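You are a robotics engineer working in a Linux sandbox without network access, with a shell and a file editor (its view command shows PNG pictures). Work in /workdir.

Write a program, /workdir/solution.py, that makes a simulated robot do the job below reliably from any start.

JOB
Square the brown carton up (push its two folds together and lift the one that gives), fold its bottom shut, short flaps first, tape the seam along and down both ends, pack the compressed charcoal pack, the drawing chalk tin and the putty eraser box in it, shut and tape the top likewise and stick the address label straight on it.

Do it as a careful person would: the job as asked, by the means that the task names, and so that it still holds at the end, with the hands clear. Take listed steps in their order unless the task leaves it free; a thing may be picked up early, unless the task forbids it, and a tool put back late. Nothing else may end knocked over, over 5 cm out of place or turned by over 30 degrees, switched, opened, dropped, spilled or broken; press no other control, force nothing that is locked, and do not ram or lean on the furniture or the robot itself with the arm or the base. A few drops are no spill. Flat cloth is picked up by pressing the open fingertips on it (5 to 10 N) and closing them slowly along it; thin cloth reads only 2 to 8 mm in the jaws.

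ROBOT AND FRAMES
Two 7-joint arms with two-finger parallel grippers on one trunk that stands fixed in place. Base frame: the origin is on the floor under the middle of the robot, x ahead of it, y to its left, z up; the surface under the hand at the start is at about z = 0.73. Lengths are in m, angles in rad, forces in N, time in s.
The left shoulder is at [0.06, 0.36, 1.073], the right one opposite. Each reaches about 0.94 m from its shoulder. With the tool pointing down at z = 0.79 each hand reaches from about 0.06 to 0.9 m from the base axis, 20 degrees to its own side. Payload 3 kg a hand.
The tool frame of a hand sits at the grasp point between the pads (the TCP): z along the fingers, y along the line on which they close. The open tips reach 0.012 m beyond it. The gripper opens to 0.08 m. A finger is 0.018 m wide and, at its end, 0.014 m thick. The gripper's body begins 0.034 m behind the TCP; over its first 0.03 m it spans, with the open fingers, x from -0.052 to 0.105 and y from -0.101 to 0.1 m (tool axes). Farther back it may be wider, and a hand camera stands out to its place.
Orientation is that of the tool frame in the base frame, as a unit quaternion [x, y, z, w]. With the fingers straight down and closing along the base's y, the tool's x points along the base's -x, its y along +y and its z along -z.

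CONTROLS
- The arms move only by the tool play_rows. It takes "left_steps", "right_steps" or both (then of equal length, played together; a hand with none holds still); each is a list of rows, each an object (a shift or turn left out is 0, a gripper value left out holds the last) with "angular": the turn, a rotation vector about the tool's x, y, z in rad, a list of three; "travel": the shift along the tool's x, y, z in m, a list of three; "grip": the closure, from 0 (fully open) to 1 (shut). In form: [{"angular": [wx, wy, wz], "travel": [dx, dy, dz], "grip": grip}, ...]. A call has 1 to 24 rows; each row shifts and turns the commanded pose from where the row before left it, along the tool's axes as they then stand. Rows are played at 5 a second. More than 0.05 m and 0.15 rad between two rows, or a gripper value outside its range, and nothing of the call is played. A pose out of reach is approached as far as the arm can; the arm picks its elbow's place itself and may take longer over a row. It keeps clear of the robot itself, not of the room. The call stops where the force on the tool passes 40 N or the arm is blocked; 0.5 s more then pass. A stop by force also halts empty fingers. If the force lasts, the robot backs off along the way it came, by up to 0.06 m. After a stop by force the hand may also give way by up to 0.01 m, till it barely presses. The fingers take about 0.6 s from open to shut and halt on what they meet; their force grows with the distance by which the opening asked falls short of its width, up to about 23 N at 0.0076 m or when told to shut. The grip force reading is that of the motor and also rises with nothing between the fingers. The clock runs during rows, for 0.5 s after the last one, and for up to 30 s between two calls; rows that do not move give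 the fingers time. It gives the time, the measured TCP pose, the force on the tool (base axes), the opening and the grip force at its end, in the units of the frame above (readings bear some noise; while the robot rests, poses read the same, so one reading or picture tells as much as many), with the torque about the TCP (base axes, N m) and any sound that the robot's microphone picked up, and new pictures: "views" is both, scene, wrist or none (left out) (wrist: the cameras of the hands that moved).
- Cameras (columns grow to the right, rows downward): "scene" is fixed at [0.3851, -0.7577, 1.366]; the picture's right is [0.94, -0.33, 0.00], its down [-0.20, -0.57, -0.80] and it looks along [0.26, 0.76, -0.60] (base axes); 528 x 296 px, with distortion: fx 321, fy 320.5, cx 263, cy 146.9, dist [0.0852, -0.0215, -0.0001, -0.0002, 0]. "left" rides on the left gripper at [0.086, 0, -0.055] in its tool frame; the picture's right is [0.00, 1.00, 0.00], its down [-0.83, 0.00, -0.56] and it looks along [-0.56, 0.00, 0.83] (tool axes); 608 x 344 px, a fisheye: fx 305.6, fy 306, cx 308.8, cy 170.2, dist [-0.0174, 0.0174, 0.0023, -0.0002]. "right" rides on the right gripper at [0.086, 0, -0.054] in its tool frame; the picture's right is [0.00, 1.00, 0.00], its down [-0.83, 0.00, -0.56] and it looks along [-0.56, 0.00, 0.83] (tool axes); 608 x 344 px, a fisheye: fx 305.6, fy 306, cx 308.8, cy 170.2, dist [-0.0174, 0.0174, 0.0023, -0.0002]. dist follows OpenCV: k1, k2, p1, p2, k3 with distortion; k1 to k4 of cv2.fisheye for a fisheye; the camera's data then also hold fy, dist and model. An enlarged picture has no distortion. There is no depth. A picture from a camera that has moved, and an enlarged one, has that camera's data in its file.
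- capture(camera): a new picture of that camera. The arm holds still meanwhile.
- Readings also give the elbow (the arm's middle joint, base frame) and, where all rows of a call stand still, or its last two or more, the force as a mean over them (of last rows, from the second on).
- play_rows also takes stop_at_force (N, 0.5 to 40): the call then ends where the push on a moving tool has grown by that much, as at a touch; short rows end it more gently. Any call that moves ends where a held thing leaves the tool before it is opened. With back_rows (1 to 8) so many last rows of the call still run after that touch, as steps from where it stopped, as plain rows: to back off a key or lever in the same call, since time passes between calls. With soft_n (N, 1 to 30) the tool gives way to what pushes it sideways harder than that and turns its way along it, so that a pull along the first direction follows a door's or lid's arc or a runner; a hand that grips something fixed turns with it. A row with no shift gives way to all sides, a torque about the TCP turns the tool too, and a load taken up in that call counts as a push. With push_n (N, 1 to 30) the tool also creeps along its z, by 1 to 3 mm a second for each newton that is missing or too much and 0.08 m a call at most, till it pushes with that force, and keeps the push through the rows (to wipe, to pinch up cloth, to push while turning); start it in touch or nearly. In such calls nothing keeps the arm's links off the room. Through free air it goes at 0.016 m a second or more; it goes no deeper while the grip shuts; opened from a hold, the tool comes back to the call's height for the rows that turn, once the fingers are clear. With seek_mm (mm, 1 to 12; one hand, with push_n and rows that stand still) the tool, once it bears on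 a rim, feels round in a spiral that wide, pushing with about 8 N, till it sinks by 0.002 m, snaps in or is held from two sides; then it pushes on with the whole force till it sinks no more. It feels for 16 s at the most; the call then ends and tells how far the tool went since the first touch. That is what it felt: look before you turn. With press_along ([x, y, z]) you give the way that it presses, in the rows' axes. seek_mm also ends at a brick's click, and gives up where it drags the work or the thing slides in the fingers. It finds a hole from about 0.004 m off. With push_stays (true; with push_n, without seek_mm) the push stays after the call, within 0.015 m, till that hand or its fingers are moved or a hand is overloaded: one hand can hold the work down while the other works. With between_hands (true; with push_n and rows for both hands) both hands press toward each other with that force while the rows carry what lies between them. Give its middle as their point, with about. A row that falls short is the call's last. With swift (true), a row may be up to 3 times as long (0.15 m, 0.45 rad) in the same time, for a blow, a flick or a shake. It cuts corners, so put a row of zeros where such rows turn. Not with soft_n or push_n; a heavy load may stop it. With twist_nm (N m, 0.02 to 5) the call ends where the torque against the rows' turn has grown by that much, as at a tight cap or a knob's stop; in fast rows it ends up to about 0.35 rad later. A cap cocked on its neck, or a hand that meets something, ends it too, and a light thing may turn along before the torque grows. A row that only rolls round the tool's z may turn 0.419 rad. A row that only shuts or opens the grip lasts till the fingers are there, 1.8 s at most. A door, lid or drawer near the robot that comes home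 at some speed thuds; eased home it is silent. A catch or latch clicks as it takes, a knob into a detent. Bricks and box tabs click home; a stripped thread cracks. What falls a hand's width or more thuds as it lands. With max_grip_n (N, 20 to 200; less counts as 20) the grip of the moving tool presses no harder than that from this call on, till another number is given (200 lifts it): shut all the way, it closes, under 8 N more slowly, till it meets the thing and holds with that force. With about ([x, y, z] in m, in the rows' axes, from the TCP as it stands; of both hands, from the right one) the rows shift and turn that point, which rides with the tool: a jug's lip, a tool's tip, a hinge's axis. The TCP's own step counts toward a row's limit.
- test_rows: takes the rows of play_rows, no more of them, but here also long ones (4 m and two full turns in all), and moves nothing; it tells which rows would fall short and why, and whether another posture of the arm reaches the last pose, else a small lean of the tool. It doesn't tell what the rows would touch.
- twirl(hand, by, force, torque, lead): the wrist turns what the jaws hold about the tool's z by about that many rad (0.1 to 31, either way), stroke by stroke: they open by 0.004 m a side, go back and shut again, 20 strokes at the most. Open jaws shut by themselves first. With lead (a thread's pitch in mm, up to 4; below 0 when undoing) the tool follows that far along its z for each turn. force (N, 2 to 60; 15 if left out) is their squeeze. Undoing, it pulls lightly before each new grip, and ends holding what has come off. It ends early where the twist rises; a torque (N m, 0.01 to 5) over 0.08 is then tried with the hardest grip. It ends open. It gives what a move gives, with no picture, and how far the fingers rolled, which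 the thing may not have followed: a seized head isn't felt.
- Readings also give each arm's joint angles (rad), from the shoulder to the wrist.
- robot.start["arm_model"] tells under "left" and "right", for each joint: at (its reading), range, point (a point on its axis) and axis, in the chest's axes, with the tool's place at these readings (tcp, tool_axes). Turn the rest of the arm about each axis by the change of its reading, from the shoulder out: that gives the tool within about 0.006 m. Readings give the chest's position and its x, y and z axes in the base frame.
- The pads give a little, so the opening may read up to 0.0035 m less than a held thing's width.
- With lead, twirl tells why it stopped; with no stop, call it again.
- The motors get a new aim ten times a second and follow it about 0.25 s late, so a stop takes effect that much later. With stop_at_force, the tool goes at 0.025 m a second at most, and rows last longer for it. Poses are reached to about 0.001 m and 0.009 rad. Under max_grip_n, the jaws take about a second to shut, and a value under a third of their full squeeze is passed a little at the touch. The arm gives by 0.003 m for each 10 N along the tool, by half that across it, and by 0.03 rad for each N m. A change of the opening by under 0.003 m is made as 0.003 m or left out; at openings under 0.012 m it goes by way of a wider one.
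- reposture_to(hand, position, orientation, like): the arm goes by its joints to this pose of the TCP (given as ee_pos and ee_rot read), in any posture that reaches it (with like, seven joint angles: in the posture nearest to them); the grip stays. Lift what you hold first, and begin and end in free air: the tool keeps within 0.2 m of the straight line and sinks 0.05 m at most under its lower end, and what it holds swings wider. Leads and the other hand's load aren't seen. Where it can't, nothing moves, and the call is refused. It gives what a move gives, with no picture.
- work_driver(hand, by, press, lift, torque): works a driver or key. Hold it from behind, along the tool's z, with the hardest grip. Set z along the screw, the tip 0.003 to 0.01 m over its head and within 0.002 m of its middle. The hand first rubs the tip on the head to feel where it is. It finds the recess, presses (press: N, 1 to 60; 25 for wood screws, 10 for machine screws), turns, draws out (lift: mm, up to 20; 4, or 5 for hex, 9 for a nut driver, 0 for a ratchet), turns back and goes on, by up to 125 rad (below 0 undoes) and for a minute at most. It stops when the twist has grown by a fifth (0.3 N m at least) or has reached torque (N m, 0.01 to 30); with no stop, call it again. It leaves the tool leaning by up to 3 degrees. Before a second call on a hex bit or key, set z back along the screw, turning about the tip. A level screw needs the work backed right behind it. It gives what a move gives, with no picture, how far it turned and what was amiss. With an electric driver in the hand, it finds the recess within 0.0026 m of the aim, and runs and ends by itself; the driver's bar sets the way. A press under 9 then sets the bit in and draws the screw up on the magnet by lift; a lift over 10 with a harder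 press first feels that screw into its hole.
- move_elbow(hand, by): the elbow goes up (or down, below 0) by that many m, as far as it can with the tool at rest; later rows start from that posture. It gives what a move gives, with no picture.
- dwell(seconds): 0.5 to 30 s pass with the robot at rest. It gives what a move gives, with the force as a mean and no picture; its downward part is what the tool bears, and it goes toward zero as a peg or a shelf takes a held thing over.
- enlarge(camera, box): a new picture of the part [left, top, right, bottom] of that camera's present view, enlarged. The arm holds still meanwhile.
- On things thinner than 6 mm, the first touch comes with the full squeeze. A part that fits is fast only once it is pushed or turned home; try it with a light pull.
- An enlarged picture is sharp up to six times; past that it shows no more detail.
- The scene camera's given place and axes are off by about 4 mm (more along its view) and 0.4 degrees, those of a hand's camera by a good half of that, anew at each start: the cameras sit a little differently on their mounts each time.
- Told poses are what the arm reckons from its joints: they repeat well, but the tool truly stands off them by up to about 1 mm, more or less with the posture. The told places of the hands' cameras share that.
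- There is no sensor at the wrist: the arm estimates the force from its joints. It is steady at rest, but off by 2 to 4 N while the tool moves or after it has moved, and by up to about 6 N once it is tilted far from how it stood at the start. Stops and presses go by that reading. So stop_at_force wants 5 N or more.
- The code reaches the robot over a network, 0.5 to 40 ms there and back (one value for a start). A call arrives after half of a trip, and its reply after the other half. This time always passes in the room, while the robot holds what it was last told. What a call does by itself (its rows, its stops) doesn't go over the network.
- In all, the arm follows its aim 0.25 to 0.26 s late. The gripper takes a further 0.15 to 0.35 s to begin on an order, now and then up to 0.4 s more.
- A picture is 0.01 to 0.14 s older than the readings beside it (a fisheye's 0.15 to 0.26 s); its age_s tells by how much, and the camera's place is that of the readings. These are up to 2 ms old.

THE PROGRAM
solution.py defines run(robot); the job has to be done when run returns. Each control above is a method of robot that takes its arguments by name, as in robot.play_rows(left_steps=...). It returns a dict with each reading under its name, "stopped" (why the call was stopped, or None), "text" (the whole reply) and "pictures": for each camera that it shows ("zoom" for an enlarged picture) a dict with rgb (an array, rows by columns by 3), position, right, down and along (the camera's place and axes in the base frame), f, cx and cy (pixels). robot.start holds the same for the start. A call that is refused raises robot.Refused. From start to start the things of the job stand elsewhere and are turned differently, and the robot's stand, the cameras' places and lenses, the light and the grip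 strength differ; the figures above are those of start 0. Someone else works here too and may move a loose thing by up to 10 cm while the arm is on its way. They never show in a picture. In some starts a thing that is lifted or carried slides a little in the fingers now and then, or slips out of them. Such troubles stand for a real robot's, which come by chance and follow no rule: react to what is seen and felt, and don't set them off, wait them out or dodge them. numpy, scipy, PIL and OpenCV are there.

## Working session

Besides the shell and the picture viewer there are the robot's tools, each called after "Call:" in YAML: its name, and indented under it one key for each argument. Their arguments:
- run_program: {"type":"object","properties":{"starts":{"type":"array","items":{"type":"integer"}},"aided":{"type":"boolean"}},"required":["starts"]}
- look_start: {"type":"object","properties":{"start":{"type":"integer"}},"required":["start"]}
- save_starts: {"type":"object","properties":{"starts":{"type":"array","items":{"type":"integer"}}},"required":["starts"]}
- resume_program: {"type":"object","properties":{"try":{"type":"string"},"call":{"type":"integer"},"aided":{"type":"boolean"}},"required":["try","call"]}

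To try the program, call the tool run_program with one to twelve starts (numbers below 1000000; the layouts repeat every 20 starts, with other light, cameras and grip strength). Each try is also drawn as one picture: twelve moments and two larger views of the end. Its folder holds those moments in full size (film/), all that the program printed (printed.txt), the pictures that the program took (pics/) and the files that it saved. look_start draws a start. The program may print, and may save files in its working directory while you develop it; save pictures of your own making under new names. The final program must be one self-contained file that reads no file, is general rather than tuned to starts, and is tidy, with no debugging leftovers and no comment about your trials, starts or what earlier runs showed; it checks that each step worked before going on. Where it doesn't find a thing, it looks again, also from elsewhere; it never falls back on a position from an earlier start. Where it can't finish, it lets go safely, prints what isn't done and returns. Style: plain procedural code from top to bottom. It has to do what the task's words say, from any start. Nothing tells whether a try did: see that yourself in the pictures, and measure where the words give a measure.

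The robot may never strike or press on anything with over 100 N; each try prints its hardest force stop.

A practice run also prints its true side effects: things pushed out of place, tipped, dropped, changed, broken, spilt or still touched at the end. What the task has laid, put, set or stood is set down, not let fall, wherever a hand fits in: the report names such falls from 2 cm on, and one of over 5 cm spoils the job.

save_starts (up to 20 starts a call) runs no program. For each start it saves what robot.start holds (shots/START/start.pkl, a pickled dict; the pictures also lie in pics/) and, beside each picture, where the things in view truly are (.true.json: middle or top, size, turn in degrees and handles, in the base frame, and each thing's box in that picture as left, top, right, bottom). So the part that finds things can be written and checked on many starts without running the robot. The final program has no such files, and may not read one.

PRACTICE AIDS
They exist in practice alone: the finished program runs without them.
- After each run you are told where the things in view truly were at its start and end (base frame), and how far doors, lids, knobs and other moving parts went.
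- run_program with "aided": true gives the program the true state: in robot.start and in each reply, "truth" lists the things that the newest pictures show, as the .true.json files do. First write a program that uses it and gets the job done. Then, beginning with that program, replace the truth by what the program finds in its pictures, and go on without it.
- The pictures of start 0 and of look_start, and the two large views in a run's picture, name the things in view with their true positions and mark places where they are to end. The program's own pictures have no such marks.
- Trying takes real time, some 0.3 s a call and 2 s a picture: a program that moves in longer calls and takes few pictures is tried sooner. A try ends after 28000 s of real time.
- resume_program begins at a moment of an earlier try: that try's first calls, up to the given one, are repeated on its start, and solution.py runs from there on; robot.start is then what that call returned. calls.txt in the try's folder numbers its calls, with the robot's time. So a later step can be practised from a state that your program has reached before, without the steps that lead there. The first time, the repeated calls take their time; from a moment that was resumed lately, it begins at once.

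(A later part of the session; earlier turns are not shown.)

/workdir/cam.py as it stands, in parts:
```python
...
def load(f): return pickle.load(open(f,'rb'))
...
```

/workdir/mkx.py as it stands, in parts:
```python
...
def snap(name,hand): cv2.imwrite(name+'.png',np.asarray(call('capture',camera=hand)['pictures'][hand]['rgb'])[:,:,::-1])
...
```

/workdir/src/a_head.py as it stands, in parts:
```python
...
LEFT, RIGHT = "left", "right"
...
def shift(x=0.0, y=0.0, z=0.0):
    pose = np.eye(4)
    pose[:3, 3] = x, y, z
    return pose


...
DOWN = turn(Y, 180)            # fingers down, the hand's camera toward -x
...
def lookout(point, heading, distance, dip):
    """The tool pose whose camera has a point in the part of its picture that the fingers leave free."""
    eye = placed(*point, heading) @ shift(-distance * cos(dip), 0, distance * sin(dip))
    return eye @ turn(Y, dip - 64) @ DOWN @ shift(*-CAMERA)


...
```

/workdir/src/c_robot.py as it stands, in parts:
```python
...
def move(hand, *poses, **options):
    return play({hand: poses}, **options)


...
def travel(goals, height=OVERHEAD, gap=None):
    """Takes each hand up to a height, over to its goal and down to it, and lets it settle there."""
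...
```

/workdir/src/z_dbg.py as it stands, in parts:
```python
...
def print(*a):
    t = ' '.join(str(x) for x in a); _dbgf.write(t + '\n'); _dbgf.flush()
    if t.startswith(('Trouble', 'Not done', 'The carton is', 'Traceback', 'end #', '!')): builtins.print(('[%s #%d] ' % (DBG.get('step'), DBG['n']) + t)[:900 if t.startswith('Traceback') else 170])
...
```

```bash
cd /workdir && sed -n 300,560p src/e_steps.py; cat src/z_dbg.py; cat mk.py mkx.py dv.py
```

```text
    idle = force(RIGHT)[2]
    for height in np.arange(0.012, -0.003, -0.0015):
        roll(*[(along, height, 0)] * 2)
        if force(RIGHT)[2] - idle > 6:
            STATE["gun grip"] = shift(0.009 - height) @ STATE["gun grip"]
            return
    raise Trouble("the roller does not meet the carton")


def cut_tape(along, height):
    """Tilts the gun back till its blade parts the tape."""
    STATE["heard"] = ""
    for lean in (46, 41, 37, 33, 29):
        roll((along - 0.005, height, lean), spin=15)
        if "snap" in STATE["heard"]:
            break
    roll((-0.14, height, lean), (-0.17, -0.03, 30), (-0.17, 0.06, 30), speed=0.1)


def tape_seam(gun_place):
    """The left hand holds the flaps down while the right one runs the gun up the far wall, along and down the near one."""
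    box = box_frame(*STATE["carton"])
    beside = gun_grasp(box[0, 3] + 0.04, box[1, 3] - 0.28, 0)
    travel({LEFT: box @ seam_hold(0.06), RIGHT: REST[RIGHT]}, gap=0.064)
    move(LEFT, box @ seam_hold(-0.007), speed=0.05)
    take_gun()
    STATE["gun grip"] = shift(*HANDLE) @ DOWN
    move(RIGHT, raised(beside, 0.02), raised(beside, 0.08), gun_pose(0.02, 0.03, 0, 0.2))
    roll((0.08, 0.03, 0, 0.12), (0.145, 0.03, 0), (0.145, -0.03, 0), *[(0.135, -TAPE_END, 0)] * 2)
    wall = press_on_wall(1, -TAPE_END, 0)
    roll((wall, 0.003, 0), (0.116, 0.012, 0), (0.108, 0.015, 0), (0.103, 0.015, 0), (0.103, 0.015, 0), speed=0.04)
    press_on_lid(0.103)
    roll((0.06, 0.009, 0), speed=0.04)

    move(LEFT, box @ seam_hold(0.007), speed=0.02)
    move(LEFT, box @ shift(-0.02) @ seam_hold(0.06), box @ shift(y=0.12) @ side_hold(0.06), box @ side_hold(0.02))
    move(LEFT, box @ side_hold(-0.009), speed=0.03)
    roll((0, 0.009, 0), (-0.06, 0.007, 25), (-0.106, 0.004, 62), (-0.121, 0.004, 62), (-0.128, -0.001, 62),
         *[(-0.129, -0.009, 62)] * 2, speed=0.05, spin=23)
    wall = press_on_wall(-1, -0.009, 62)
    roll((wall, -TAPE_END, 62), speed=0.04)
    cut_tape(wall, -TAPE_END)
    move(LEFT, box @ side_hold(0.015), speed=0.05)
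    move(LEFT, box @ shift(y=0.1) @ side_hold(0.11))
    move(RIGHT, gun_pose(-0.17, 0.06, 30, 0.2), raised(beside, 0.15), raised(beside, 0.02))
    lay_gun(gun_place)

    STATE["flaps"] = (90, 90, 90, 90)
    box = find_box()
    seam = [(along, 0, LID) for along in np.arange(-0.1, 0.101, 0.01)]
    end = [(-HALF_LENGTH - CARD, 0, LID - down) for down in np.arange(0.012, 0.036, 0.003)]
    print("SHARES", [taped_share(box, strip) for strip in (seam, end)])
    rest(LEFT); look_at(apply(box,(0.11,0,0.03)),[RIGHT],125,0.26,50); rest(RIGHT)
    expect(min(taped_share(box, strip) for strip in (seam, end)) > 0.9, "the tape does not cover the seam and its end")


def turn_over():
    """Both hands squeeze the long walls between their fingertips and roll the carton onto its taped bottom."""
    start = np.array(STATE["carton"])
    goal = np.array([*STATE["place"]["turned"][:2], start[2]])
    high = 0.112
    low = ON_FLAPS + LID - high

    def pose(hand, height, gap, roll, lean):
        x, y, yaw = start + (goal - start) * roll / 180
        return placed(x, y, TABLE + height, yaw) @ wall_press(hand, gap, roll, lean)

    travel({hand: pose(hand, 0.26, 0.05, 0, 45) for hand in HANDS}, gap=0.068)
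    both(pose, [(high + 0.03, 0.025, 0, 30), (high, 0.01, 0, 12)])
    both(pose, [(high, -0.005, 0, 12)], speed=0.03)
    both(pose, [(0.13, -0.005, 0, 12), (0.18, -0.005, 0, 0)], speed=0.075, spin=23)
    both(pose, [(0.18, -0.005, roll, 0) for roll in range(15, 181, 15)], spin=28)
    both(pose, [(0.14, -0.005, 180, -12), (low + 0.01, -0.005, 180, -12)], speed=0.1, spin=23)
    both(pose, [(low - 0.001, -0.005, 180, -12), (low, 0.01, 180, -12)], speed=0.02)
    both(pose, [(low + 0.02, 0.04, 180, -22), (0.25, 0.08, 180, -22)])
    STATE.update(carton=goal, flaps=(0, 0, 0, 0), upright=True)
    find_box()


def spread_long_flaps():
    """Bends the long flaps outward, so that a hand fits between them."""
    carry("folding")
    box = box_frame(*STATE["carton"])

    def pose(hand, outward, reach=0.06):
        return box @ long_flap_spread(hand, outward, reach)

    travel({hand: raised(pose(hand, -18), 0.05) for hand in HANDS}, gap=0.072)
    both(pose, [(-18, 0.066)], speed=0.1)
    both(pose, [(outward,) for outward in (0, 15, 30, 45, 60, 75, 85)], speed=0.075)
    call("dwell", seconds=6)
    both(pose, [(outward,) for outward in (70, 55, 40, 25)], speed=0.1)
    STATE["flaps"] = (-49, -49, 0, 0)
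    find_box()
    expect(max(STATE["flaps"][:2]) < -35, "a long flap does not stay open")


# ---------------------------------------------------------------- packing and labelling

def pack(name):
    """Sets a thing on the stack in the carton's middle, where the short flaps swing past it."""
    colour, size = GOODS[name]
    box = box_frame(*STATE["carton"])
    hold = fingertip((0, 0, size[2] - 0.011), turn(Y, 15 if len(STATE["packed"]) < 2 else 10))
    gap = size[1] + 0.022

    def grasp_of(x, y, yaw):
        return placed(x, y, BOARD, wrap(yaw - 45, 180) + 45) @ hold

    rest(RIGHT)
    find_small(LEFT, name, colour, goods_shape(name, BOARD))
    grasp = grasp_of(*hover_over(LEFT, name, colour, goods_shape(name, BOARD), lambda *item: raised(grasp_of(*item), 0.12), gap))
    move(LEFT, raised(grasp, 0.025))
    move(LEFT, grasp, touch=10)
    expect(tool(LEFT)[2, 3] < grasp[2, 3] + 0.004, f"the hand met something over the {name}")
    expect(abs(set_jaws(LEFT, 0) - size[1]) < 0.005, f"the {name} is not in the jaws")
    STATE["held"][LEFT] = name
    move(LEFT, raised(grasp, 0.03), speed=0.075)

    floor = TABLE + CARD + sum(GOODS[packed][1][2] for packed in STATE["packed"])
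    inside = placed(*box[:2, 3], floor, yaw_of(box) + 90) @ shift(0.003)
    travel({LEFT: raised(inside @ hold, 0.08)}, TABLE + 0.25)
    expect(reading(LEFT, "opening") > size[1] - 0.005, f"the {name} slipped out of the jaws")
    move(LEFT, raised(inside @ hold, 0.02), speed=0.05)
    move(LEFT, raised(inside @ hold, -0.0005), touch=8)
    set_jaws(LEFT, size[1] + 0.016)
    STATE["held"][LEFT] = None
    move(LEFT, raised(inside @ hold, 0.08), speed=0.075)
    travel({LEFT: raised(inside @ hold, 0.17)}, 0, JAWS)
    STATE[name], match = fit(pictures([LEFT]), colour, goods_shape(name, floor), (*inside[:2, 3], yaw_of(inside)), (0.03, 0.03, 20))
    expect(match > 0.3, f"the {name} is not seen in the carton")
    STATE["packed"].append(name)


def stick_label():
    """Takes the label by the tab that overhangs its feeder, lays it on the left flap and presses it on."""
    name = "address label"
    box = box_frame(*STATE["carton"])

    def grasp_of(x, y, yaw):
        return label_hold(placed(x, y, LABEL_TOP + 0.003, wrap(yaw, 180)) @ shift(-LABEL_TAB / 2), 48)

    def hover_of(*label):
        return raised(grasp_of(*label) @ shift(z=-0.07), 0.06)

    rest(RIGHT)
    find_small(LEFT, name, "white", sheet_shape(*LABEL_SIZE, LABEL_TOP))
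    grasp = grasp_of(*hover_over(LEFT, name, "white", sheet_shape(*LABEL_SIZE, LABEL_TOP), hover_of, JAWS))
    move(LEFT, grasp @ shift(z=-0.04))
    move(LEFT, grasp, speed=0.05)
    set_jaws(LEFT, 0)
    STATE["held"][LEFT] = name
    back = turn(Z, wrap(STATE[name][2], 180))
    move(LEFT, shift(*apply(back, (-0.01, 0, 0.03))) @ grasp, speed=0.04)
    move(LEFT, shift(*apply(back, (-0.04, 0, 0.12))) @ grasp, speed=0.1)

    top = box @ shift(0, HALF_WIDTH / 2, LID)

    def lay(slope, pitch):
        return label_hold(top @ shift(0.05 - 2 * LABEL_TAB * cos(slope), 0, 0.002 + 2 * LABEL_TAB * sin(slope)), pitch)

    travel({LEFT: raised(lay(50, 42), 0.015)}, TABLE + 0.24)
    move(LEFT, lay(50, 42), lay(35, 48), lay(20, 53), lay(10, 55), lay(0, 55), speed=0.04, spin=14)
    set_jaws(LEFT, 0.016)
    STATE["held"][LEFT] = None
    move(LEFT, shift(*top[:3, :3] @ (-0.036, 0, 0.006)) @ aim(LEFT), speed=0.02)
    move(LEFT, shift(*top[:3, :3] @ (-0.02, 0, 0.08)) @ aim(LEFT))

    def press(along, height):
        return top @ fingertip((along, 0, height), turn(X, -10))

    travel({LEFT: press(LABEL_TAB, 0.02)}, TABLE + 0.16, 0)
    for along in (LABEL_TAB, 0, -LABEL_TAB):
        move(LEFT, press(along, 0.015))
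        move(LEFT, press(along, -0.005), speed=0.025)
        call("dwell", seconds=1)
        move(LEFT, press(along, 0.015), speed=0.04)

    box = find_box()
    top = box @ shift(0, HALF_WIDTH / 2, LID)
    label, match = spot(STATE["views"], "white", sheet_shape(*LABEL_SIZE, top[2, 3]), (*top[:2, 3], yaw_of(top)), (0.03, 0.03, 20))
    expect(match > LIKELY and abs(wrap(label[2] - yaw_of(box), 180)) < 8, "the label is not straight on the carton")


# ---------------------------------------------------------------- the job

def let_go():
    """Sets down whatever a hand holds, and takes the hands clear."""
    if STATE["held"][RIGHT] == "tape gun":
        move(RIGHT, raised(aim(RIGHT), 0.08), speed=0.08)
        lay_gun("aside")
    for hand in HANDS:
        if STATE["held"][hand]:
            move(hand, raised(aim(hand), -0.3), touch=6)
            set_jaws(hand, JAWS)
            STATE["held"][hand] = None
    play({hand: [aim(hand) @ shift(z=-0.03)] for hand in HANDS}, speed=0.08)
    rest(*HANDS)


JOB = (("find the carton", survey),
       ("put the tape gun aside", gun_aside),
       ("lay the flat carton out", lay_out_flat),
       ("square the carton up", square_up),
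       ("stand the carton on end", stand_up),
       ("fold the bottom's short flaps", fold_short_flaps),
       ("fold the bottom's long flaps", fold_long_flaps),
       ("tape the bottom", lambda: tape_seam("aside")),
       ("turn the carton over", turn_over),
       ("open the top", spread_long_flaps),
       *((f"pack the {name}", lambda name=name: pack(name)) for name in GOODS),
       ("fold the top's short flaps", fold_short_flaps),
       ("fold the top's long flaps", fold_long_flaps),
       ("tape the top", lambda: tape_seam("gun's own")),
       ("stick the label on", stick_label),
       ("take the hands clear", lambda: rest(*HANDS)))


def begin(robot):
    STATE.update(robot=robot, readings=dict(robot.start), heard="", packed=[], green={}, held=dict.fromkeys(HANDS),
                 mount={hand: np.eye(4) for hand in HANDS})
    STATE["aim"] = {hand: tool(hand) for hand in HANDS}


def attempt(step, tries=2):
    for _ in range(tries):
        try:
            step()
            return True
        except Trouble as trouble:
            print("Trouble:", trouble)
            try:
                let_go()
            except Trouble as trouble:
                print("Trouble while letting go:", trouble)
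    return False


def run(robot):
    begin(robot)
    for index, (_, step) in enumerate(JOB):
        if not attempt(step):
            print("Not done:", "; ".join(name for name, _ in JOB[index:]))
            return
    print("The carton is packed, taped and labelled.")


# ================================================================ development only
import pickle, base64, time, traceback
np.set_printoptions(suppress=True, linewidth=170, precision=3)
import builtins
_dbgf = open('dbg.txt', 'w')
def print(*a):
    t = ' '.join(str(x) for x in a); _dbgf.write(t + '\n'); _dbgf.flush()
    if t.startswith(('Trouble', 'Not done', 'The carton is', 'Traceback', 'end #', '!')): builtins.print(('[%s #%d] ' % (DBG.get('step'), DBG['n']) + t)[:900 if t.startswith('Traceback') else 170])
DBG = {'n': FIRST_CALL, 'T': {}, 'fresh': {}, 'k': 0, 'log': []}
_call, _make_view, _fit, _attempt, _begin, _run, _spot, _plan, _play = call, make_view, fit, attempt, begin, run, spot, plan_places, play
SHORT = {'brown': 'brown carton', 'red': 'red tape gun', 'print': 'compressed charcoal pack', 'teal': 'drawing chalk tin', 'yellow': 'putty eraser box', 'white': 'address label'}
def note(r):
    tr = r.get('truth')
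    if tr:
        tr = tr['things'] if isinstance(tr, dict) else tr
        DBG['fresh'] = {t['name']: t for t in tr}; DBG['T'].update(DBG['fresh'])
def call(control, **a):
    r = _call(control, **a); DBG['n'] += 1; note(r)
    extra = [l for l in r['text'].split('\n') if l and not l.startswith(('time', 'left_', 'right_', 'chest', 'left joints', 'right joints', 'truth'))]
    import sys
    f = sys._getframe(1); names = []
    while f and len(names) < 3:
        if f.f_code.co_name not in ('play', 'move', 'both', '<listcomp>', '<lambda>', 'attempt', 'run', '<genexpr>'): names.append('%s:%d' % (f.f_code.co_name, f.f_lineno))
        f = f.f_back
    DBG['log'].append('%d t%.0f %s %s | %s | %s | %s' % (DBG['n'], r.get('time', 0), control[:4], '<'.join(names[:2]), ' '.join('%s%s F%s o%.4f E%s' % (h[0].upper(), reading(h, 'ee_pos'), reading(h, 'contact_force'), reading(h, 'opening'), np.round(reading(h, 'elbow'), 2)) for h in HANDS if control == 'dwell' or h + '_steps' in a or a.get('hand') == h), angles(), ' '.join(extra)[:200]))
    if extra and 'stop_at_force' not in a and control != 'capture': print('   #%d' % DBG['n'], names[0], ' '.join(extra)[:160])
    return r
def angles():
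    T = DBG['fresh']; c = T.get('brown carton')
    s = ' '.join(''.join(w[0] for w in k.split()[2:]) + '=%.0f' % t['now'] for k, t in sorted(T.items()) if 'now' in t and abs(t['now']) > 1.5 and 'back wall' not in k and 'right wall' not in k)
    return s + (' c%s y%.0f t%.0f' % (c['centre'], c['yaw'], c['tilt']) if c else '')
def make_view(hand, picture, tool, opening):
    v = _make_view(hand, picture, tool, opening); DBG['k'] += 1; v['id'] = DBG['n']
    p = {k: x for k, x in picture.items() if k != 'rgb'}
    pickle.dump(dict(hand=hand, picture=p, tool=tool, opening=opening, truth=DBG['fresh'], mount=STATE['mount'], green=dict(STATE['green'])), open('view%03d.pkl' % DBG['n'], 'wb'))
    return v
def true_pose(colour, shape):
    T = DBG['fresh']; t = T.get(SHORT[colour])
    if not t: return None
    x, y, a = *t['centre'][:2], t['yaw']
    if colour == 'red': return x + 0.0047 * sin(a), y - 0.0047 * cos(a), a
    if colour == 'white': return x, y, a + 90
    if shape is flat_shape: return x + 0.08 * cos(a), y + 0.08 * sin(a), a
    if shape in (standing_shape, upright_shape):
        b = T.get('brown carton back wall')
        return b and ((x + b['centre'][0]) / 2, (y + b['centre'][1]) / 2, a)
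    return x, y, a
def fit(views, colour, shape, guess, spread, mounts=False):
    t0 = time.process_time(); n, q = _fit(views, colour, shape, guess, spread, mounts); t = true_pose(colour, shape)
    print('  fit %s %s %s q%.2f (%.3f %.3f %.1f)%s%s' % (views[0].get('id'), colour, getattr(shape, '__name__', '')[:4].strip('<lam') if colour != 'brown' else shape.__name__[:4], q, *n[:3], ' ' + str(np.round(n[3:]).astype(int)) if len(n) > 3 and not mounts else '',
          ' err %.1f %.1f %.1f' % ((n[0] - t[0]) * 1000, (n[1] - t[1]) * 1000, wrap(n[2] - t[2], 180)) if t else ''), angles().split(' c[')[0] if len(n) > 3 and t and not mounts else '')
    if mounts: print('  mounts', (n[3:].reshape(2, 6) * [1000, 1000, 1000, 1, 1, 1]).round(1).tolist())
    return n, q
def plan_places(*a):
    _plan(*a); print('  places', {k: tuple(round(float(x), 3) for x in v[:2]) for k, v in STATE['place'].items()})
def begin(robot):
    _begin(robot); note(robot.start)
    if RESUME: STATE.update(pickle.loads(base64.b64decode(RESUME)))
    if RESUME and RESYNC: STATE['aim'] = {h: tool(h) for h in HANDS}
class Stop(Exception): pass
def attempt(step, *a, **k):
    index = DBG['step'] = DBG.get('step', -1) + 1
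    if index is not None:
        if index < FIRST: return True
        if index > LAST: raise Stop()
        pickle.dump({k: v for k, v in STATE.items() if k not in ('robot', 'readings', 'views', 'heard')}, open('state_%02d_%d.pkl' % (index, DBG['n']), 'wb'))
        print('== %d %s  #%d t%.0f' % (index, JOB[index][0], DBG['n'], STATE['readings']['time']))
    return _attempt(step, *a, **k)
def run(robot):
    try: _run(robot)
    except Stop: pickle.dump({k: v for k, v in STATE.items() if k not in ('robot', 'readings', 'views', 'heard')}, open('state_%02d_%d.pkl' % (LAST + 1, DBG['n']), 'wb'))
    except Exception: print(traceback.format_exc())
    print('end #%d t%.0f cpu %.0f' % (DBG['n'], STATE['readings']['time'], time.process_time()))
    open('log.txt', 'w').write('\n'.join(DBG['log']) + '\n')
#!/usr/bin/env python3
# mk.py final | mk.py [last] | mk.py resume <try> <first> [last]
import sys,glob,base64
src=''.join(open(f'/workdir/src/{f}.py').read() for f in ('a_head','b_shapes','c_robot','d_vision','e_steps'))
a=sys.argv[1:]
if a[:1]!=['final']:
    first,last,call,res=0,99,0,None
    if a[:1]==['resume']:
        first=int(a[2]); f=glob.glob(f'/workdir/runs/{a[1]}*/state_{first:02d}_*.pkl'); assert len(f)==1,f; f=f[0]
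        call=int(f[:-4].split('_')[-1]); res=base64.b64encode(open(f,'rb').read()).decode(); last=int(a[3]) if a[3:] else 99
        print('resume',f.split('/')[-2],'call',call)
    elif a: last=int(a[0])
    src+=f'\n\nFIRST,LAST,FIRST_CALL,RESYNC,RESUME={first},{last},{call},False,{res!r}\n'+open('/workdir/src/z_dbg.py').read()
open('/workdir/solution.py','w').write(src); compile(src,'solution.py','exec')
#!/usr/bin/env python3
# mkx.py <try> <state step> <call> <experiment file>: experiment() runs with that step's STATE, aim = measured
import sys,glob,base64
src=''.join(open(f'/workdir/src/{f}.py').read() for f in ('a_head','b_shapes','c_robot','d_vision','e_steps'))
t,first,call,x=sys.argv[1:]
f=glob.glob(f'/workdir/runs/{t}*/state_{int(first):02d}_*.pkl')[0]
res=base64.b64encode(open(f,'rb').read()).decode()
src+=f'\n\nFIRST,LAST,FIRST_CALL,RESYNC,RESUME=0,99,{call},{int(f[:-4].split("_")[-1])!=int(call)},{res!r}\n'+open('/workdir/src/z_dbg.py').read()+'''
print=builtins.print
def zoom(name,c,half=0.25):
    p=DBG.get('scene') or call('capture',camera='scene')['pictures']['scene']; DBG['scene']=p
    d=np.array(c)-p['position']; z=d@p['along']; u=p['cx']+p['f']*(d@p['right'])/z; v=p['cy']+p['f']*(d@p['down'])/z; r=p['f']*half/z
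    cv2.imwrite(name+'.png',np.asarray(call('enlarge',camera='scene',box=[int(b) for b in (max(0,u-r),max(0,v-r),min(527,u+r),min(295,v+r))])['pictures']['zoom']['rgb'])[:,:,::-1])
def snap(name,hand): cv2.imwrite(name+'.png',np.asarray(call('capture',camera=hand)['pictures'][hand]['rgb'])[:,:,::-1])
'''+open(x).read()+'\ndef _run(robot):\n    begin(robot); experiment()\n'
open('/workdir/solution.py','w').write(src); compile(src,'solution.py','exec')
import glob,pickle,sys,time
for f in ('a_head','b_shapes','c_robot','d_vision'): exec(open(f'/workdir/src/{f}.py').read())
np.set_printoptions(precision=4,suppress=True,linewidth=170)
def view(run,n,mount=None):
    d=glob.glob(f'/workdir/runs/{run}*')[0]; v=pickle.load(open(f'{d}/view{n:03d}.pkl','rb'))
    fs=sorted(glob.glob(f'{d}/pics/*_{v["hand"]}.json')); import json
    f=min(fs,key=lambda f:np.abs(np.array(json.load(open(f))['position'])-v['picture']['position']).sum()+1e-6*abs(int(f.split('/')[-1][:3])-n))
    v['picture']['rgb']=cv2.imread(f[:-4]+'png')[:,:,::-1]
    STATE.update(mount=mount or v['mount'],green=dict(v['green']))
    w=make_view(v['hand'],v['picture'],v['tool'],v['opening']); w.update(rgb=v['picture']['rgb'],truth=v['truth'],tool=v['tool']); return w
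def overlay(v,faces,z=1,crop=False,colour=None):
    im=np.ascontiguousarray(v['rgb'][:,:,::-1]) if colour is None else np.dstack([(np.nan_to_num(colour_map(v,colour),nan=0.4)*255).astype(np.uint8)]*3)
    im=cv2.resize(im,None,fx=z,fy=z,interpolation=cv2.INTER_CUBIC)
    e,s,o=outline(faces,v); P=(project(v,on_edges(faces,e,s))+0.5)*z-0.5
    for u in P: cv2.circle(im,tuple(int(round(a)) for a in u),1,(255,255,0),-1)
    if crop: a=np.maximum(P.min(0)-25,0).astype(int); b=(P.max(0)+25).astype(int); im=im[a[1]:b[1],a[0]:b[0]]
    return im
def sheet(ims,cols,f='/workdir/v/a.png'):
    rows=[]
    for i in range(0,len(ims),cols):
        h=max(m.shape[0] for m in ims[i:i+cols]); rows.append(np.hstack([np.pad(m,((0,h-m.shape[0]),(0,4),(0,0))) for m in ims[i:i+cols]]))
    w=max(r.shape[1] for r in rows); cv2.imwrite(f,np.vstack([np.pad(r,((0,4),(0,w-r.shape[1]),(0,0))) for r in rows]))
def load(s):
    import json,cam
    T={}
    for f in sorted(glob.glob(f'/workdir/shots/{s}/pics/*.true.json')):
        t=json.load(open(f)); t=t['things'] if isinstance(t,dict) else t
        T.update({a['name']:a for a in t})
    st=cam.load(f'/workdir/shots/{s}/start.pkl'); STATE.update(mount={h:np.eye(4) for h in HANDS},green={}); V={}
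    for h in HANDS:
        P=shift(*st[h+'_ee_pos']); P[:3,:3]=Rotation.from_quat(st[h+'_ee_rot']).as_matrix()
        V[h]=make_view(h,st['pictures'][h],P,st[h+'_opening']); V[h]['rgb']=st['pictures'][h]['rgb']
    return T,V
FULL={'charcoal pack':'compressed charcoal pack','chalk tin':'drawing chalk tin','eraser box':'putty eraser box'}
def rect(v,P):
    u=project(v,P).astype(np.float32); return cv2.remap(np.ascontiguousarray(v['rgb'][:,:,::-1]),u[...,0],u[...,1],cv2.INTER_CUBIC)
def wall(v,box,end):
    ys,zs=np.meshgrid(np.arange(0.06,-0.06,-0.0005),np.arange(0.005,-0.1,-0.0005))
    im=rect(v,apply(box,np.stack([0*ys+end*(HALF_LENGTH+CARD),ys,LID+zs],-1))); im=np.clip(im*(150/im.mean()),0,255).astype(np.uint8)
    for k in range(0,10): cv2.line(im,(0,10+20*k),(8,10+20*k),(255,255,255),1)
    return im
```

```bash
cd /workdir && ls runs/071_start6; tail -12 runs/071_start6/log.txt | cut -c1-330; echo; tail -8 runs/071_start8/log.txt | cut -c1-330; cat runs/071_start6/calls.txt | tail -5 | cut -c1-300
```

```text
calls.txt
dbg.txt
film
film.png
log.txt
pics
printed.txt
solution.py
state_00_0.pkl
state_01_9.pkl
state_02_23.pkl
state_03_40.pkl
state_04_61.pkl
state_05_76.pkl
state_06_88.pkl
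view002.pkl
view003.pkl
view005.pkl
view006.pkl
view008.pkl
view009.pkl
view012.pkl
view015.pkl
view025.pkl
view026.pkl
view032.pkl
view033.pkl
view039.pkl
view040.pkl
view060.pkl
view061.pkl
view063.pkl
view064.pkl
view075.pkl
view076.pkl
view078.pkl
view079.pkl
view087.pkl
view088.pkl
view090.pkl
view091.pkl
view095.pkl
view096.pkl
87 t0 capt pictures:572<look_at:579 |  | lbf=91 lw=89 rbf=83 c[0.535, -0.222, 0.856] y-40 t90 | taken
88 t0 capt pictures:572<look_at:579 |  | lbf=91 lw=89 rbf=83 c[0.535, -0.222, 0.856] y-40 t90 | taken
89 t178 play travel:375<look_at:578 | L[0.4376, -0.0095, 1.1677] F[-0.6, 0.5, -2.2] o0.0799 E[0.15 0.44 1.38] R[0.4378, -0.3114, 1.1687] F[-1.6, 0.1, -0.7] o0.0799 E[-0.07 -0.47  1.35] | lbf=91 lw=89 rbf=83 c[0.535, -0.222, 0.856] y-40 t90 | 
90 t0 capt pictures:572<look_at:579 |  | lbf=91 lw=89 rbf=83 c[0.535, -0.222, 0.856] y-40 t90 | taken
91 t0 capt pictures:572<look_at:579 |  | lbf=91 lw=89 rbf=83 c[0.535, -0.222, 0.856] y-40 t90 | taken
92 t180 play travel:375<carry:851 | L[0.45, 0.0362, 1.1487] F[0.2, 0.5, -1.0] o0.0480 E[0.14 0.46 1.37] R[0.466, -0.2861, 1.1327] F[-0.6, 0.7, 0.8] o0.0479 E[-0.03 -0.43  1.38] | lbf=91 lw=89 rbf=83 c[0.535, -0.222, 0.856] y-40 t90 | the left forearm leant on something, up to 14 N stops so far: 1 stopped in row 6 (left hand): th
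93 t182 play let_go:1124<<module>:74 | L[0.444, 0.0362, 1.1633] F[0.3, -0.4, -0.5] o0.0480 E[0.12 0.45 1.38] R[0.462, -0.289, 1.1492] F[-1.4, 1.5, 1.4] o0.0479 E[-0.04 -0.43  1.38] | lbf=91 lw=89 rbf=83 c[0.535, -0.222, 0.856] y-40 t90 | the left forearm leant on something, up to 57 N hardest press of base, trunk or arm so far: 
94 t184 play travel:375<look_at:578 | L[0.4374, -0.0096, 1.1678] F[-1.3, 0.6, -1.7] o0.0480 E[0.13 0.43 1.38] R[0.4376, -0.3119, 1.1682] F[-1.5, 1.5, 0.3] o0.0479 E[-0.07 -0.47  1.35] | lbf=91 lw=89 rbf=83 c[0.535, -0.222, 0.856] y-40 t90 | hardest press of base, trunk or arm so far: 55 N stops so far: 2
95 t0 capt pictures:572<look_at:579 |  | lbf=91 lw=89 rbf=83 c[0.535, -0.222, 0.856] y-40 t90 | taken
96 t0 capt pictures:572<look_at:579 |  | lbf=91 lw=89 rbf=83 c[0.535, -0.222, 0.856] y-40 t90 | taken
97 t187 play travel:375<carry:851 | L[0.4567, 0.064, 1.1381] F[-0.7, 1.2, -0.9] o0.0480 E[0.13 0.46 1.38] R[0.4813, -0.2726, 1.1113] F[0.4, 0.5, -1.2] o0.0479 E[-0.   -0.4   1.39] | lbf=91 lw=89 rbf=83 c[0.535, -0.222, 0.856] y-40 t90 | the left forearm leant on something, up to 25 N hardest press of base, trunk or arm so far: 5
98 t188 play let_go:1124<<module>:74 | L[0.4512, 0.0638, 1.1517] F[-1.1, 0.5, -0.8] o0.0480 E[0.11 0.44 1.38] R[0.4792, -0.274, 1.1291] F[-1.1, 0.6, 0.7] o0.0479 E[-0.01 -0.4   1.39] | lbf=91 lw=89 rbf=83 c[0.535, -0.222, 0.856] y-40 t90 | the left forearm leant on something, up to 56 N hardest press of base, trunk or arm so far

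81 t0 capt pictures:572<look_at:579 |  | lbf=92 lw=90 rbf=83 c[0.537, -0.241, 0.856] y-40 t90 | taken
82 t159 play travel:375<carry:851 | L[0.4628, 0.0885, 1.1241] F[-0.5, -0.3, -0.5] o0.0479 E[0.12 0.45 1.38] R[0.4992, -0.2722, 1.0859] F[0.3, -1.1, -0.2] o0.0479 E[ 0.02 -0.34  1.4 ] | lbf=92 lw=90 rbf=83 c[0.537, -0.241, 0.856] y-40 t90 | the left forearm leant on something, up to 39 N hardest press of base, trunk or arm so far
83 t161 play let_go:1124<<module>:74 | L[0.46, 0.0867, 1.135] F[2.0, -0.8, 1.1] o0.0479 E[0.11 0.44 1.39] R[0.4979, -0.2734, 1.0984] F[-0.2, -1.8, -1.2] o0.0479 E[ 0.01 -0.34  1.4 ] | lbf=92 lw=90 rbf=83 c[0.537, -0.241, 0.856] y-40 t90 | the left forearm leant on something, up to 61 N hardest press of base, trunk or arm so far:
84 t164 play travel:375<look_at:578 | L[0.4369, -0.0252, 1.168] F[1.2, -2.4, -1.2] o0.0479 E[0.12 0.41 1.39] R[0.4363, -0.3279, 1.1678] F[1.8, -1.2, -0.3] o0.0479 E[-0.09 -0.39  1.36] | lbf=92 lw=90 rbf=83 c[0.537, -0.241, 0.856] y-40 t90 | hardest press of base, trunk or arm so far: 59 N stops so far: 2
85 t0 capt pictures:572<look_at:579 |  | lbf=92 lw=90 rbf=83 c[0.537, -0.241, 0.856] y-40 t90 | taken
86 t0 capt pictures:572<look_at:579 |  | lbf=92 lw=90 rbf=83 c[0.537, -0.241, 0.856] y-40 t90 | taken
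87 t168 play travel:375<carry:851 | L[0.471, 0.1165, 1.1152] F[2.0, -1.3, 0.5] o0.0479 E[0.11 0.45 1.38] R[0.514, -0.2598, 1.0697] F[0.2, -0.7, -0.9] o0.0479 E[ 0.05 -0.34  1.4 ] | lbf=92 lw=90 rbf=83 c[0.537, -0.241, 0.856] y-40 t90 | the left forearm leant on something, up to 17 N hardest press of base, trunk or arm so far: 59
88 t170 play let_go:1124<<module>:74 | L[0.4673, 0.1144, 1.1323] F[-0.9, -2.0, 0.2] o0.0479 E[0.1  0.44 1.39] R[0.5111, -0.2614, 1.0893] F[-0.3, -0.8, -0.5] o0.0479 E[ 0.04 -0.34  1.4 ] | lbf=92 lw=90 rbf=83 c[0.537, -0.241, 0.856] y-40 t90 | the left forearm leant on something, up to 60 N hardest press of base, trunk or arm so 
94 184.1 s play_rows
95 184.1 s capture
96 184.2 s capture
97 186.6 s play_rows
98 188.4 s play_rows
```

```bash
cd /workdir && cat kin.py; python3 - <<'E'
import cam
st=cam.load('shots/6/start.pkl'); print(st['arm_model']['left'])
E
```

```text
import numpy as np, cam
from scipy.spatial.transform import Rotation as Rot
st=cam.load('/workdir/shots/14/start.pkl'); M=st['arm_model']; CH=np.array(st['chest position'])
def rot(a,t):
    K=np.array([[0,-a[2],a[1]],[a[2],0,-a[0]],[-a[1],a[0],0]]); return np.eye(3)+np.sin(t)*K+(1-np.cos(t))*K@K
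def fk(h,q):
    m=M[h]; R=np.eye(3); t=np.zeros(3); P=[];A=[]
    for i in range(7):
        a=np.array(m['axis'][i]); a/=np.linalg.norm(a); p=np.array(m['point'][i])
        P.append(R@p+t+CH); A.append(R@a)
        Q=rot(a,q[i]-m['at'][i]); t=t+R@(p-Q@p); R=R@Q
    return R@np.array(m['tcp'])+t+CH, R@np.array(m['tool_axes']).T, np.array(P), np.array(A)
def ik(h,p,R,q,n=40):
    rg=np.array(M[h]['range']); mid=rg.mean(1); half=(rg[:,1]-rg[:,0])/2; q=np.array(q,float)
    for k in range(n):
        t,Q,P,A=fk(h,q); e=np.r_[p-t,0.3*Rot.from_matrix(R@Q.T).as_rotvec()]
        J=np.vstack([np.cross(A,t-P).T,0.3*A.T]); Ji=J.T@np.linalg.inv(J@J.T+1e-4*np.eye(6))
        u=(q-mid)/half; g=-0.3*u**5-0.02*(q-np.array(M[h]['at']))*np.array([0,0,1,0,0,0,0])
        d=Ji@e+((np.eye(7)-Ji@J)@g if k<n-6 else 0); d*=min(1,0.2/(np.abs(d).max()+1e-9))
        q=np.clip(q+d,rg[:,0],rg[:,1])
    t,Q,P,A=fk(h,q)
    return q,np.linalg.norm(p-t)+0.3*Rot.from_matrix(R@Q.T).magnitude(),np.minimum(q-rg[:,0],rg[:,1]-q).min()
def follow(h,poses,q=None,show=True):
    q=np.array(M[h]['at']) if q is None else q; p0,R0,_,_=fk(h,q); worst=0; mm=9
    for p,R in poses:
        rv=Rot.from_matrix(R0.T@R).as_rotvec(); n=int(max(np.linalg.norm(p-p0)/0.08,np.linalg.norm(rv)/0.25))+1
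        for i in range(1,n+1): q,e,m=ik(h,p0+(p-p0)*i/n,R0@Rot.from_rotvec(rv*i/n).as_matrix(),q,14 if i<n else 30)
        p0,R0=p,R; worst=max(worst,e); mm=min(mm,m)
        if show: P=fk(h,q)[2]; print(h[0],p.round(2),'err %.3f marg %.2f'%(e,m),q.round(2),'wrist',P[4].round(2),'elb',P[3].round(2))
    return q,worst,mm
{'at': [0.32795, -0.06842, 0.09058, 2.23996, 0.00611, 0.96761, 0.4112], 'range': [[-2.86234, 2.86234], [-1.72788, 1.72788], [-2.86234, 2.86234], [0.10472, 3.03687], [-2.86234, 2.86234], [-0.57596, 3.12414], [-3.64774, 2.07694]], 'point': [[0.06, 0.36, 0.0], [0.06, 0.36, 0.0], [0.0395, 0.367, 0.3153], [0.1147, 0.3335, 0.3209], [0.4471, 0.1867, 0.1718], [0.4471, 0.1867, 0.1718], [0.5279, 0.1513, 0.065]], 'axis': [[0.0, 0.0, -1.0], [0.3221, 0.9467, 0.0], [0.0647, -0.022, -0.9977], [0.4062, 0.9137, 0.0062], [-0.7551, 0.3319, 0.5655], [0.4031, 0.9152, 0.0011], [-0.0025, -0.0001, 1.0]], 'slides': [False, False, False, False, False, False, False], 'tcp': [0.5282, 0.1513, -0.035], 'tool_axes': [[-1.0, 0.0036, -0.0025], [0.0036, 1.0, 0.0001], [0.0025, 0.0001, -1.0]]}
```

```bash
cd /workdir && ls runs/071_start6/film; cat runs/071_start6/printed.txt | tail -20 | cut -c1-400; grep -n "forearm" runs/*/log.txt | cut -c1-60 | head -30
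```

```text
00_0s.png
01_18s.png
02_36s.png
03_48s.png
04_59s.png
05_79s.png
06_91s.png
07_116s.png
08_131s.png
09_146s.png
10_178s.png
11_188s.png
[6 #92] Trouble: stopped in row 6 (left hand): the arm was blocked (forearm on something outside); the commanded pose is now the measured one
[6 #93] Trouble while letting go: stopped in row 2 (left hand): the arm was blocked (forearm on something outside); the commanded pose is now the measured one
[6 #97] Trouble: stopped in row 8 (left hand): the arm was blocked (forearm on something outside); the commanded pose is now the measured one
[6 #98] Trouble while letting go: stopped in row 2 (left hand): the arm was blocked (forearm on something outside); the commanded pose is now the measured one
[6 #98] Not done: fold the bottom's long flaps; tape the bottom; turn the carton over; open the top; pack the charcoal pack; pack the chalk tin; pack the eraser box; fold
[6 #98] end #98 t188 cpu 9
runs/057_start6/log.txt:136:136 t280 play travel:342<rest:34
runs/068_start14/log.txt:229:325 t656 play travel:358<rest:3
runs/071_start6/log.txt:92:92 t180 play travel:375<carry:851
runs/071_start6/log.txt:93:93 t182 play let_go:1124<<module>
runs/071_start6/log.txt:97:97 t187 play travel:375<carry:851
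runs/071_start6/log.txt:98:98 t188 play let_go:1124<<module>
runs/071_start8/log.txt:82:82 t159 play travel:375<carry:851
runs/071_start8/log.txt:83:83 t161 play let_go:1124<<module>
runs/071_start8/log.txt:87:87 t168 play travel:375<carry:851
runs/071_start8/log.txt:88:88 t170 play let_go:1124<<module>
```

View /workdir/runs/071_start6/film.png

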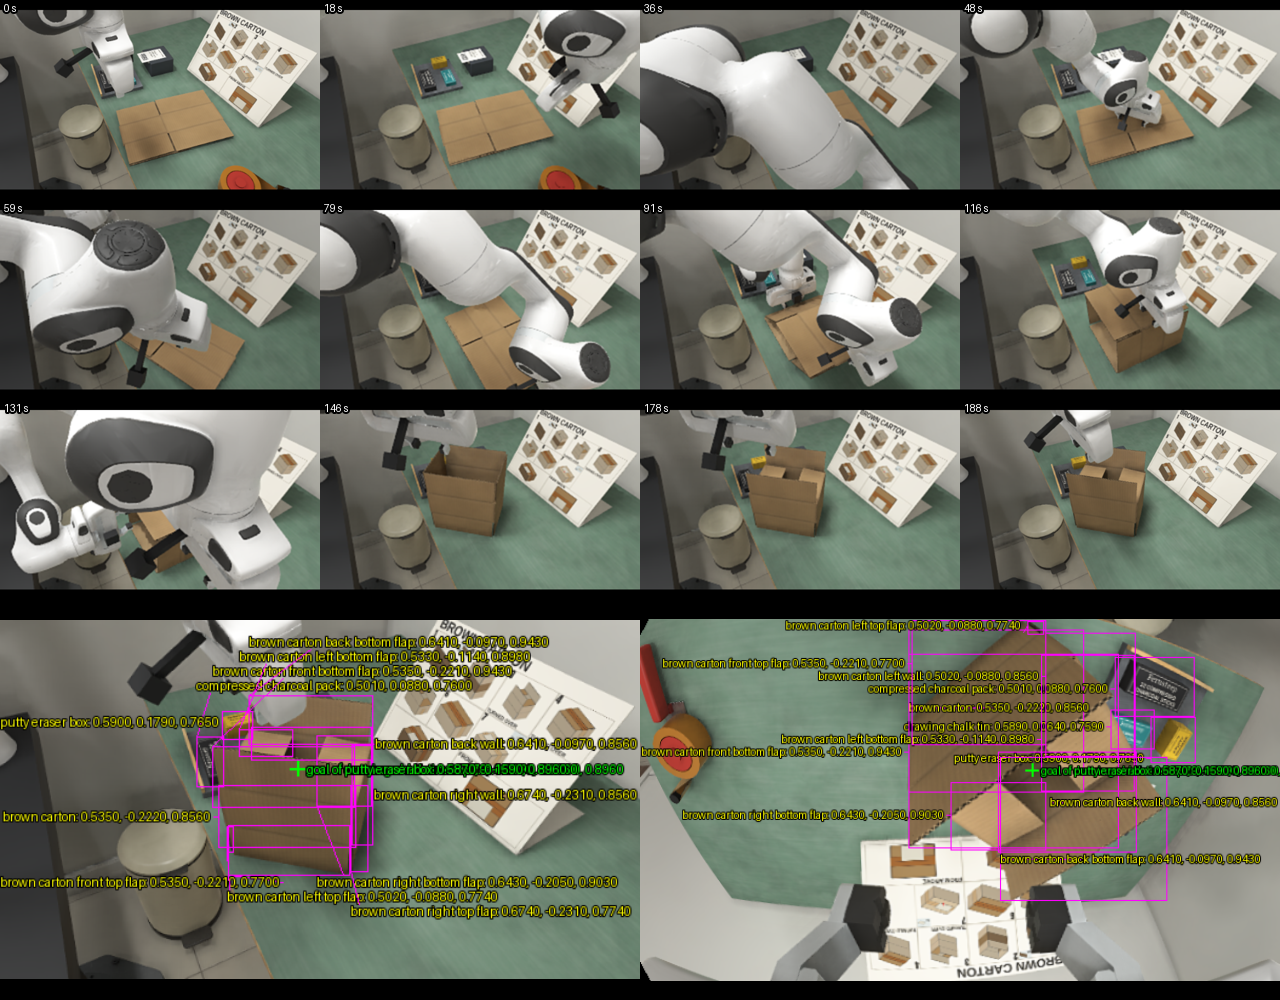

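```bash
cd /workdir && cat > x.py <<'E'
def experiment():
    move(LEFT, shift(0.55,0.2,0.98) @ DOWN)
    travel({RIGHT: lookout((0.35,0.35,1.35), 100, 0.75, 5)})
    snap('up1', RIGHT)
    travel({RIGHT: lookout((0.2,0.35,1.4), 130, 0.75, 0)})
    snap('up2', RIGHT)
E
python3 mkx.py 071_start6 0 0 x.py
```

```text
(no output)
```

Call:
run_program:
  starts: [6,8]

```text
start 6: the program ran to its end; ended at 7 s after 4 calls; force stops 0; side effects: none; picture: runs/072_start6/film.png
truly, at the start (base frame, m): brown carton middle [0.562, -0.218, 0.732], turned -10.0 degrees; compressed charcoal pack middle [0.501, 0.088, 0.76], turned 84.0 degrees; brown carton inside top [0.555, -0.257, 0.813], turned -10.0 degrees; drawing chalk tin middle [0.589, 0.064, 0.759], turned 84.0 degrees; putty eraser box middle [0.59, 0.179, 0.765], turned 174.0 degrees; address label middle [0.724, 0.109, 0.805], turned -96.0 degrees; order board middle [0.548, 0.113, 0.746], turned 84.0 degrees; brown carton left bottom flap middle [0.518, -0.294, 0.738], turned to 0.0 degrees (shut 90.0, open 0.0); brown carton left wall middle [0.532, -0.213, 0.738], turned to 2.0 degrees (shut 90.0, open 0.0); brown carton front bottom flap middle [0.547, -0.303, 0.732], turned to 0.0 degrees (shut 90.0, open 0.0); label feeder middle [0.75, 0.106, 0.767], turned -96.0 degrees; brown carton left top flap middle [0.546, -0.132, 0.738], turned to 0.0 degrees (shut 90.0, open 0.0); brown carton front top flap middle [0.576, -0.133, 0.732], turned to 0.0 degrees (shut 90.0, open 0.0); brown carton back bottom flap middle [0.705, -0.33, 0.741], turned to 0.0 degrees (shut 90.0, open 0.0); brown carton back wall middle [0.719, -0.245, 0.741], turned to 178.0 degrees (shut 90.0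, open 0.0)
truly, at the end (base frame, m): brown carton middle [0.562, -0.218, 0.732], turned -10.0 degrees; compressed charcoal pack middle [0.501, 0.088, 0.76], turned 84.0 degrees; brown carton inside top [0.555, -0.257, 0.813], turned -10.0 degrees; drawing chalk tin middle [0.589, 0.064, 0.759], turned 84.0 degrees; putty eraser box middle [0.59, 0.179, 0.765], turned 174.0 degrees; address label middle [0.724, 0.109, 0.805], turned -96.0 degrees; order board middle [0.548, 0.113, 0.746], turned 84.0 degrees; label feeder middle [0.75, 0.106, 0.767], turned -96.0 degrees; brown carton left top flap middle [0.546, -0.132, 0.738], turned to 0.0 degrees (shut 90.0, open 0.0); brown carton front top flap middle [0.576, -0.133, 0.732], turned to 0.0 degrees (shut 90.0, open 0.0)
truly, parts that move: brown carton left bottom flap turns from 90 (shut) to 0 (open) degrees: 0 at the start, 0 to 0 on the way, 0 at the end; brown carton left wall turns from 90 (shut) to 0 (open) degrees: 2 at the start, 2 to 2 on the way, 2 at the end; brown carton front bottom flap turns from 90 (shut) to 0 (open) degrees: 0 at the start, 0 to 0 on the way, 0 at the end; brown carton left top flap turns from 90 (shut) to 0 (open) degrees: 0 at the start, 0 to 0 on the way, 0 at the end; brown carton front top flap turns from 90 (shut) to 0 (open) degrees: 0 at the start, 0 to 0 on the way, 0 at the end; brown carton back bottom flap turns from 90 (shut) to 0 (open) degrees: 0 at the start, 0 to 0 on the way, 0 at the end; brown carton back wall turns from 90 (shut) to 0 (open) degrees: 178 at the start, 178 to 178 on the way, 178 at the end
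   #4 travel:375 right hand out of reach, approached as far as the arm can: row 6 (row 6: the arm is stretched; short by 0.027 m and 0.07 rad)
Traceback (most recent call last):
  File "solution.py", line 1247, in run
    try: _run(robot)
         ~~~~^^^^^^^
  File "solution.py", line 1267, in _run
    begin(robot); experiment()
                  ~~~~~~~~~~^^
  File "solution.py", line 1263, in experiment
    travel({RIGHT: lookout((0.2,0.35,1.4), 130, 0.75, 0)})
    ~~~~~~^^^^^^^^^^^^^^^^^^^^^^^^^^^^^^^^^^^^^^^^^^^^^^^^
  File "solution.py", line 375, in travel
    play(paths, gap=gap)
    ~~~~^^^^^^^^^^^^^^^^
  File "solution.py", line 318, in play
    raise Trouble(reply["stopped"] or "a pose is out of reach")
<run_path>.Trouble: a pose is out of reach

end #4 t7 cpu 0

start 8: the program ran to its end; ended at 1 s after 1 calls; force stops 0; side effects: none; picture: runs/072_start8/film.png
truly, at the start (base frame, m): brown carton middle [0.643, -0.155, 0.732], turned -90.0 degrees; compressed charcoal pack middle [0.654, 0.12, 0.76], turned -95.0 degrees; brown carton inside top [0.603, -0.155, 0.813], turned -90.0 degrees; drawing chalk tin middle [0.565, 0.142, 0.759], turned -95.0 degrees; putty eraser box middle [0.566, 0.027, 0.765], turned -5.0 degrees; address label middle [0.775, 0.032, 0.805], turned -104.0 degrees; brown carton back bottom flap middle [0.557, -0.315, 0.741], turned to 0.0 degrees (shut 90.0, open 0.0); brown carton front bottom flap middle [0.557, -0.155, 0.732], turned to 0.0 degrees (shut 90.0, open 0.0); brown carton right bottom flap middle [0.561, -0.345, 0.735], turned to -0.0 degrees (shut 90.0, open 0.0); brown carton left bottom flap middle [0.561, -0.125, 0.738], turned to 0.0 degrees (shut 90.0, open 0.0); order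 board middle [0.606, 0.094, 0.746], turned -95.0 degrees; brown carton back wall middle [0.643, -0.315, 0.741], turned to 178.0 degrees (shut 90.0, open 0.0); brown carton left wall middle [0.643, -0.125, 0.738], turned to 2.0 degrees (shut 90.0, open 0.0); brown carton back top flap middle [0.729, -0.315, 0.741], turned to 0.0 degrees (shut 90.0, open 0.0); brown carton front top flap middle [0.729, -0.155, 0.732], turned to 0.0 degrees (shut 90.0, open 0.0); brown carton left top flap middle [0.725, -0.125, 0.738], turned to 0.0 degrees (shut 90.0, open 0.0)
truly, at the end (base frame, m): brown carton middle [0.643, -0.155, 0.732], turned -90.0 degrees; compressed charcoal pack middle [0.654, 0.12, 0.76], turned -95.0 degrees; brown carton inside top [0.603, -0.155, 0.813], turned -90.0 degrees; drawing chalk tin middle [0.565, 0.142, 0.759], turned -95.0 degrees; putty eraser box middle [0.566, 0.027, 0.765], turned -5.0 degrees; address label middle [0.775, 0.032, 0.805], turned -104.0 degrees; order board middle [0.606, 0.094, 0.746], turned -95.0 degrees; brown carton back bottom flap middle [0.557, -0.315, 0.741], turned to 0.0 degrees (shut 90.0, open 0.0); brown carton front bottom flap middle [0.557, -0.155, 0.732], turned to 0.0 degrees (shut 90.0, open 0.0); brown carton right bottom flap middle [0.561, -0.345, 0.735], turned to -0.0 degrees (shut 90.0, open 0.0); brown carton left bottom flap middle [0.561, -0.125, 0.738], turned to 0.0 degrees (shut 90.0, open 0.0); brown carton back wall middle [0.643, -0.315, 0.741], turned to 178.0 degrees (shut 90.0, open 0.0); brown carton left wall middle [0.643, -0.125, 0.738], turned to 2.0 degrees (shut 90.0, open 0.0); brown carton back top flap middle [0.729, -0.315, 0.741], turned to 0.0 degrees (shut 90.0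, open 0.0); brown carton front top flap middle [0.729, -0.155, 0.732], turned to 0.0 degrees (shut 90.0, open 0.0); brown carton left top flap middle [0.725, -0.125, 0.738], turned to 0.0 degrees (shut 90.0, open 0.0)
truly, parts that move: brown carton back bottom flap turns from 90 (shut) to 0 (open) degrees: 0 at the start, 0 to 0 on the way, 0 at the end; brown carton front bottom flap turns from 90 (shut) to 0 (open) degrees: 0 at the start, 0 to 0 on the way, 0 at the end; brown carton right bottom flap turns from 90 (shut) to 0 (open) degrees: -0 at the start, -0 to -0 on the way, -0 at the end; brown carton left bottom flap turns from 90 (shut) to 0 (open) degrees: 0 at the start, 0 to 0 on the way, 0 at the end; brown carton back wall turns from 90 (shut) to 0 (open) degrees: 178 at the start, 178 to 178 on the way, 178 at the end; brown carton left wall turns from 90 (shut) to 0 (open) degrees: 2 at the start, 2 to 2 on the way, 2 at the end; brown carton back top flap turns from 90 (shut) to 0 (open) degrees: 0 at the start, 0 to 0 on the way, 0 at the end; brown carton front top flap turns from 90 (shut) to 0 (open) degrees: 0 at the start, 0 to 0 on the way, 0 at the end
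Traceback (most recent call last):
  File "solution.py", line 1247, in run
    try: _run(robot)
         ~~~~^^^^^^^
  File "solution.py", line 1267, in _run
    begin(robot); experiment()
                  ~~~~~~~~~~^^
  File "solution.py", line 1260, in experiment
    move(LEFT, shift(0.55,0.2,0.98) @ DOWN)
    ~~~~^^^^^^^^^^^^^^^^^^^^^^^^^^^^^^^^^^^
  File "solution.py", line 331, in move
    return play({hand: poses}, **options)
  File "solution.py", line 318, in play
    raise Trouble(reply["stopped"] or "a pose is out of reach")
<run_path>.Trouble: a pose is out of reach

end #1 t1 cpu 0
```

```bash
cd /workdir && cat runs/072_start8/log.txt | cut -c1-200; python3 -c "
import cam
st=cam.load('shots/8/start.pkl'); print(st['left_ee_pos'],st['left_ee_rot'],st['left_joint angles'])"; cat runs/072_start8/calls.txt; ls runs/072_start6
```

```text
1 t1 play experiment:1260<_run:1267 | L[0.552, 0.258, 0.9802] F[1.6, 0.3, 2.0] o0.0802 E[0.14 0.34 1.39] |  | 
[0.5305, 0.21, 1.0382] [0.001, 1.0, 0.0, -0.001] [0.183, -0.122, 0.122, 2.299, 0.019, 0.965, 0.293]
1 0.9 s play_rows
calls.txt
dbg.txt
film
film.png
log.txt
pics
printed.txt
solution.py
up1.png
```

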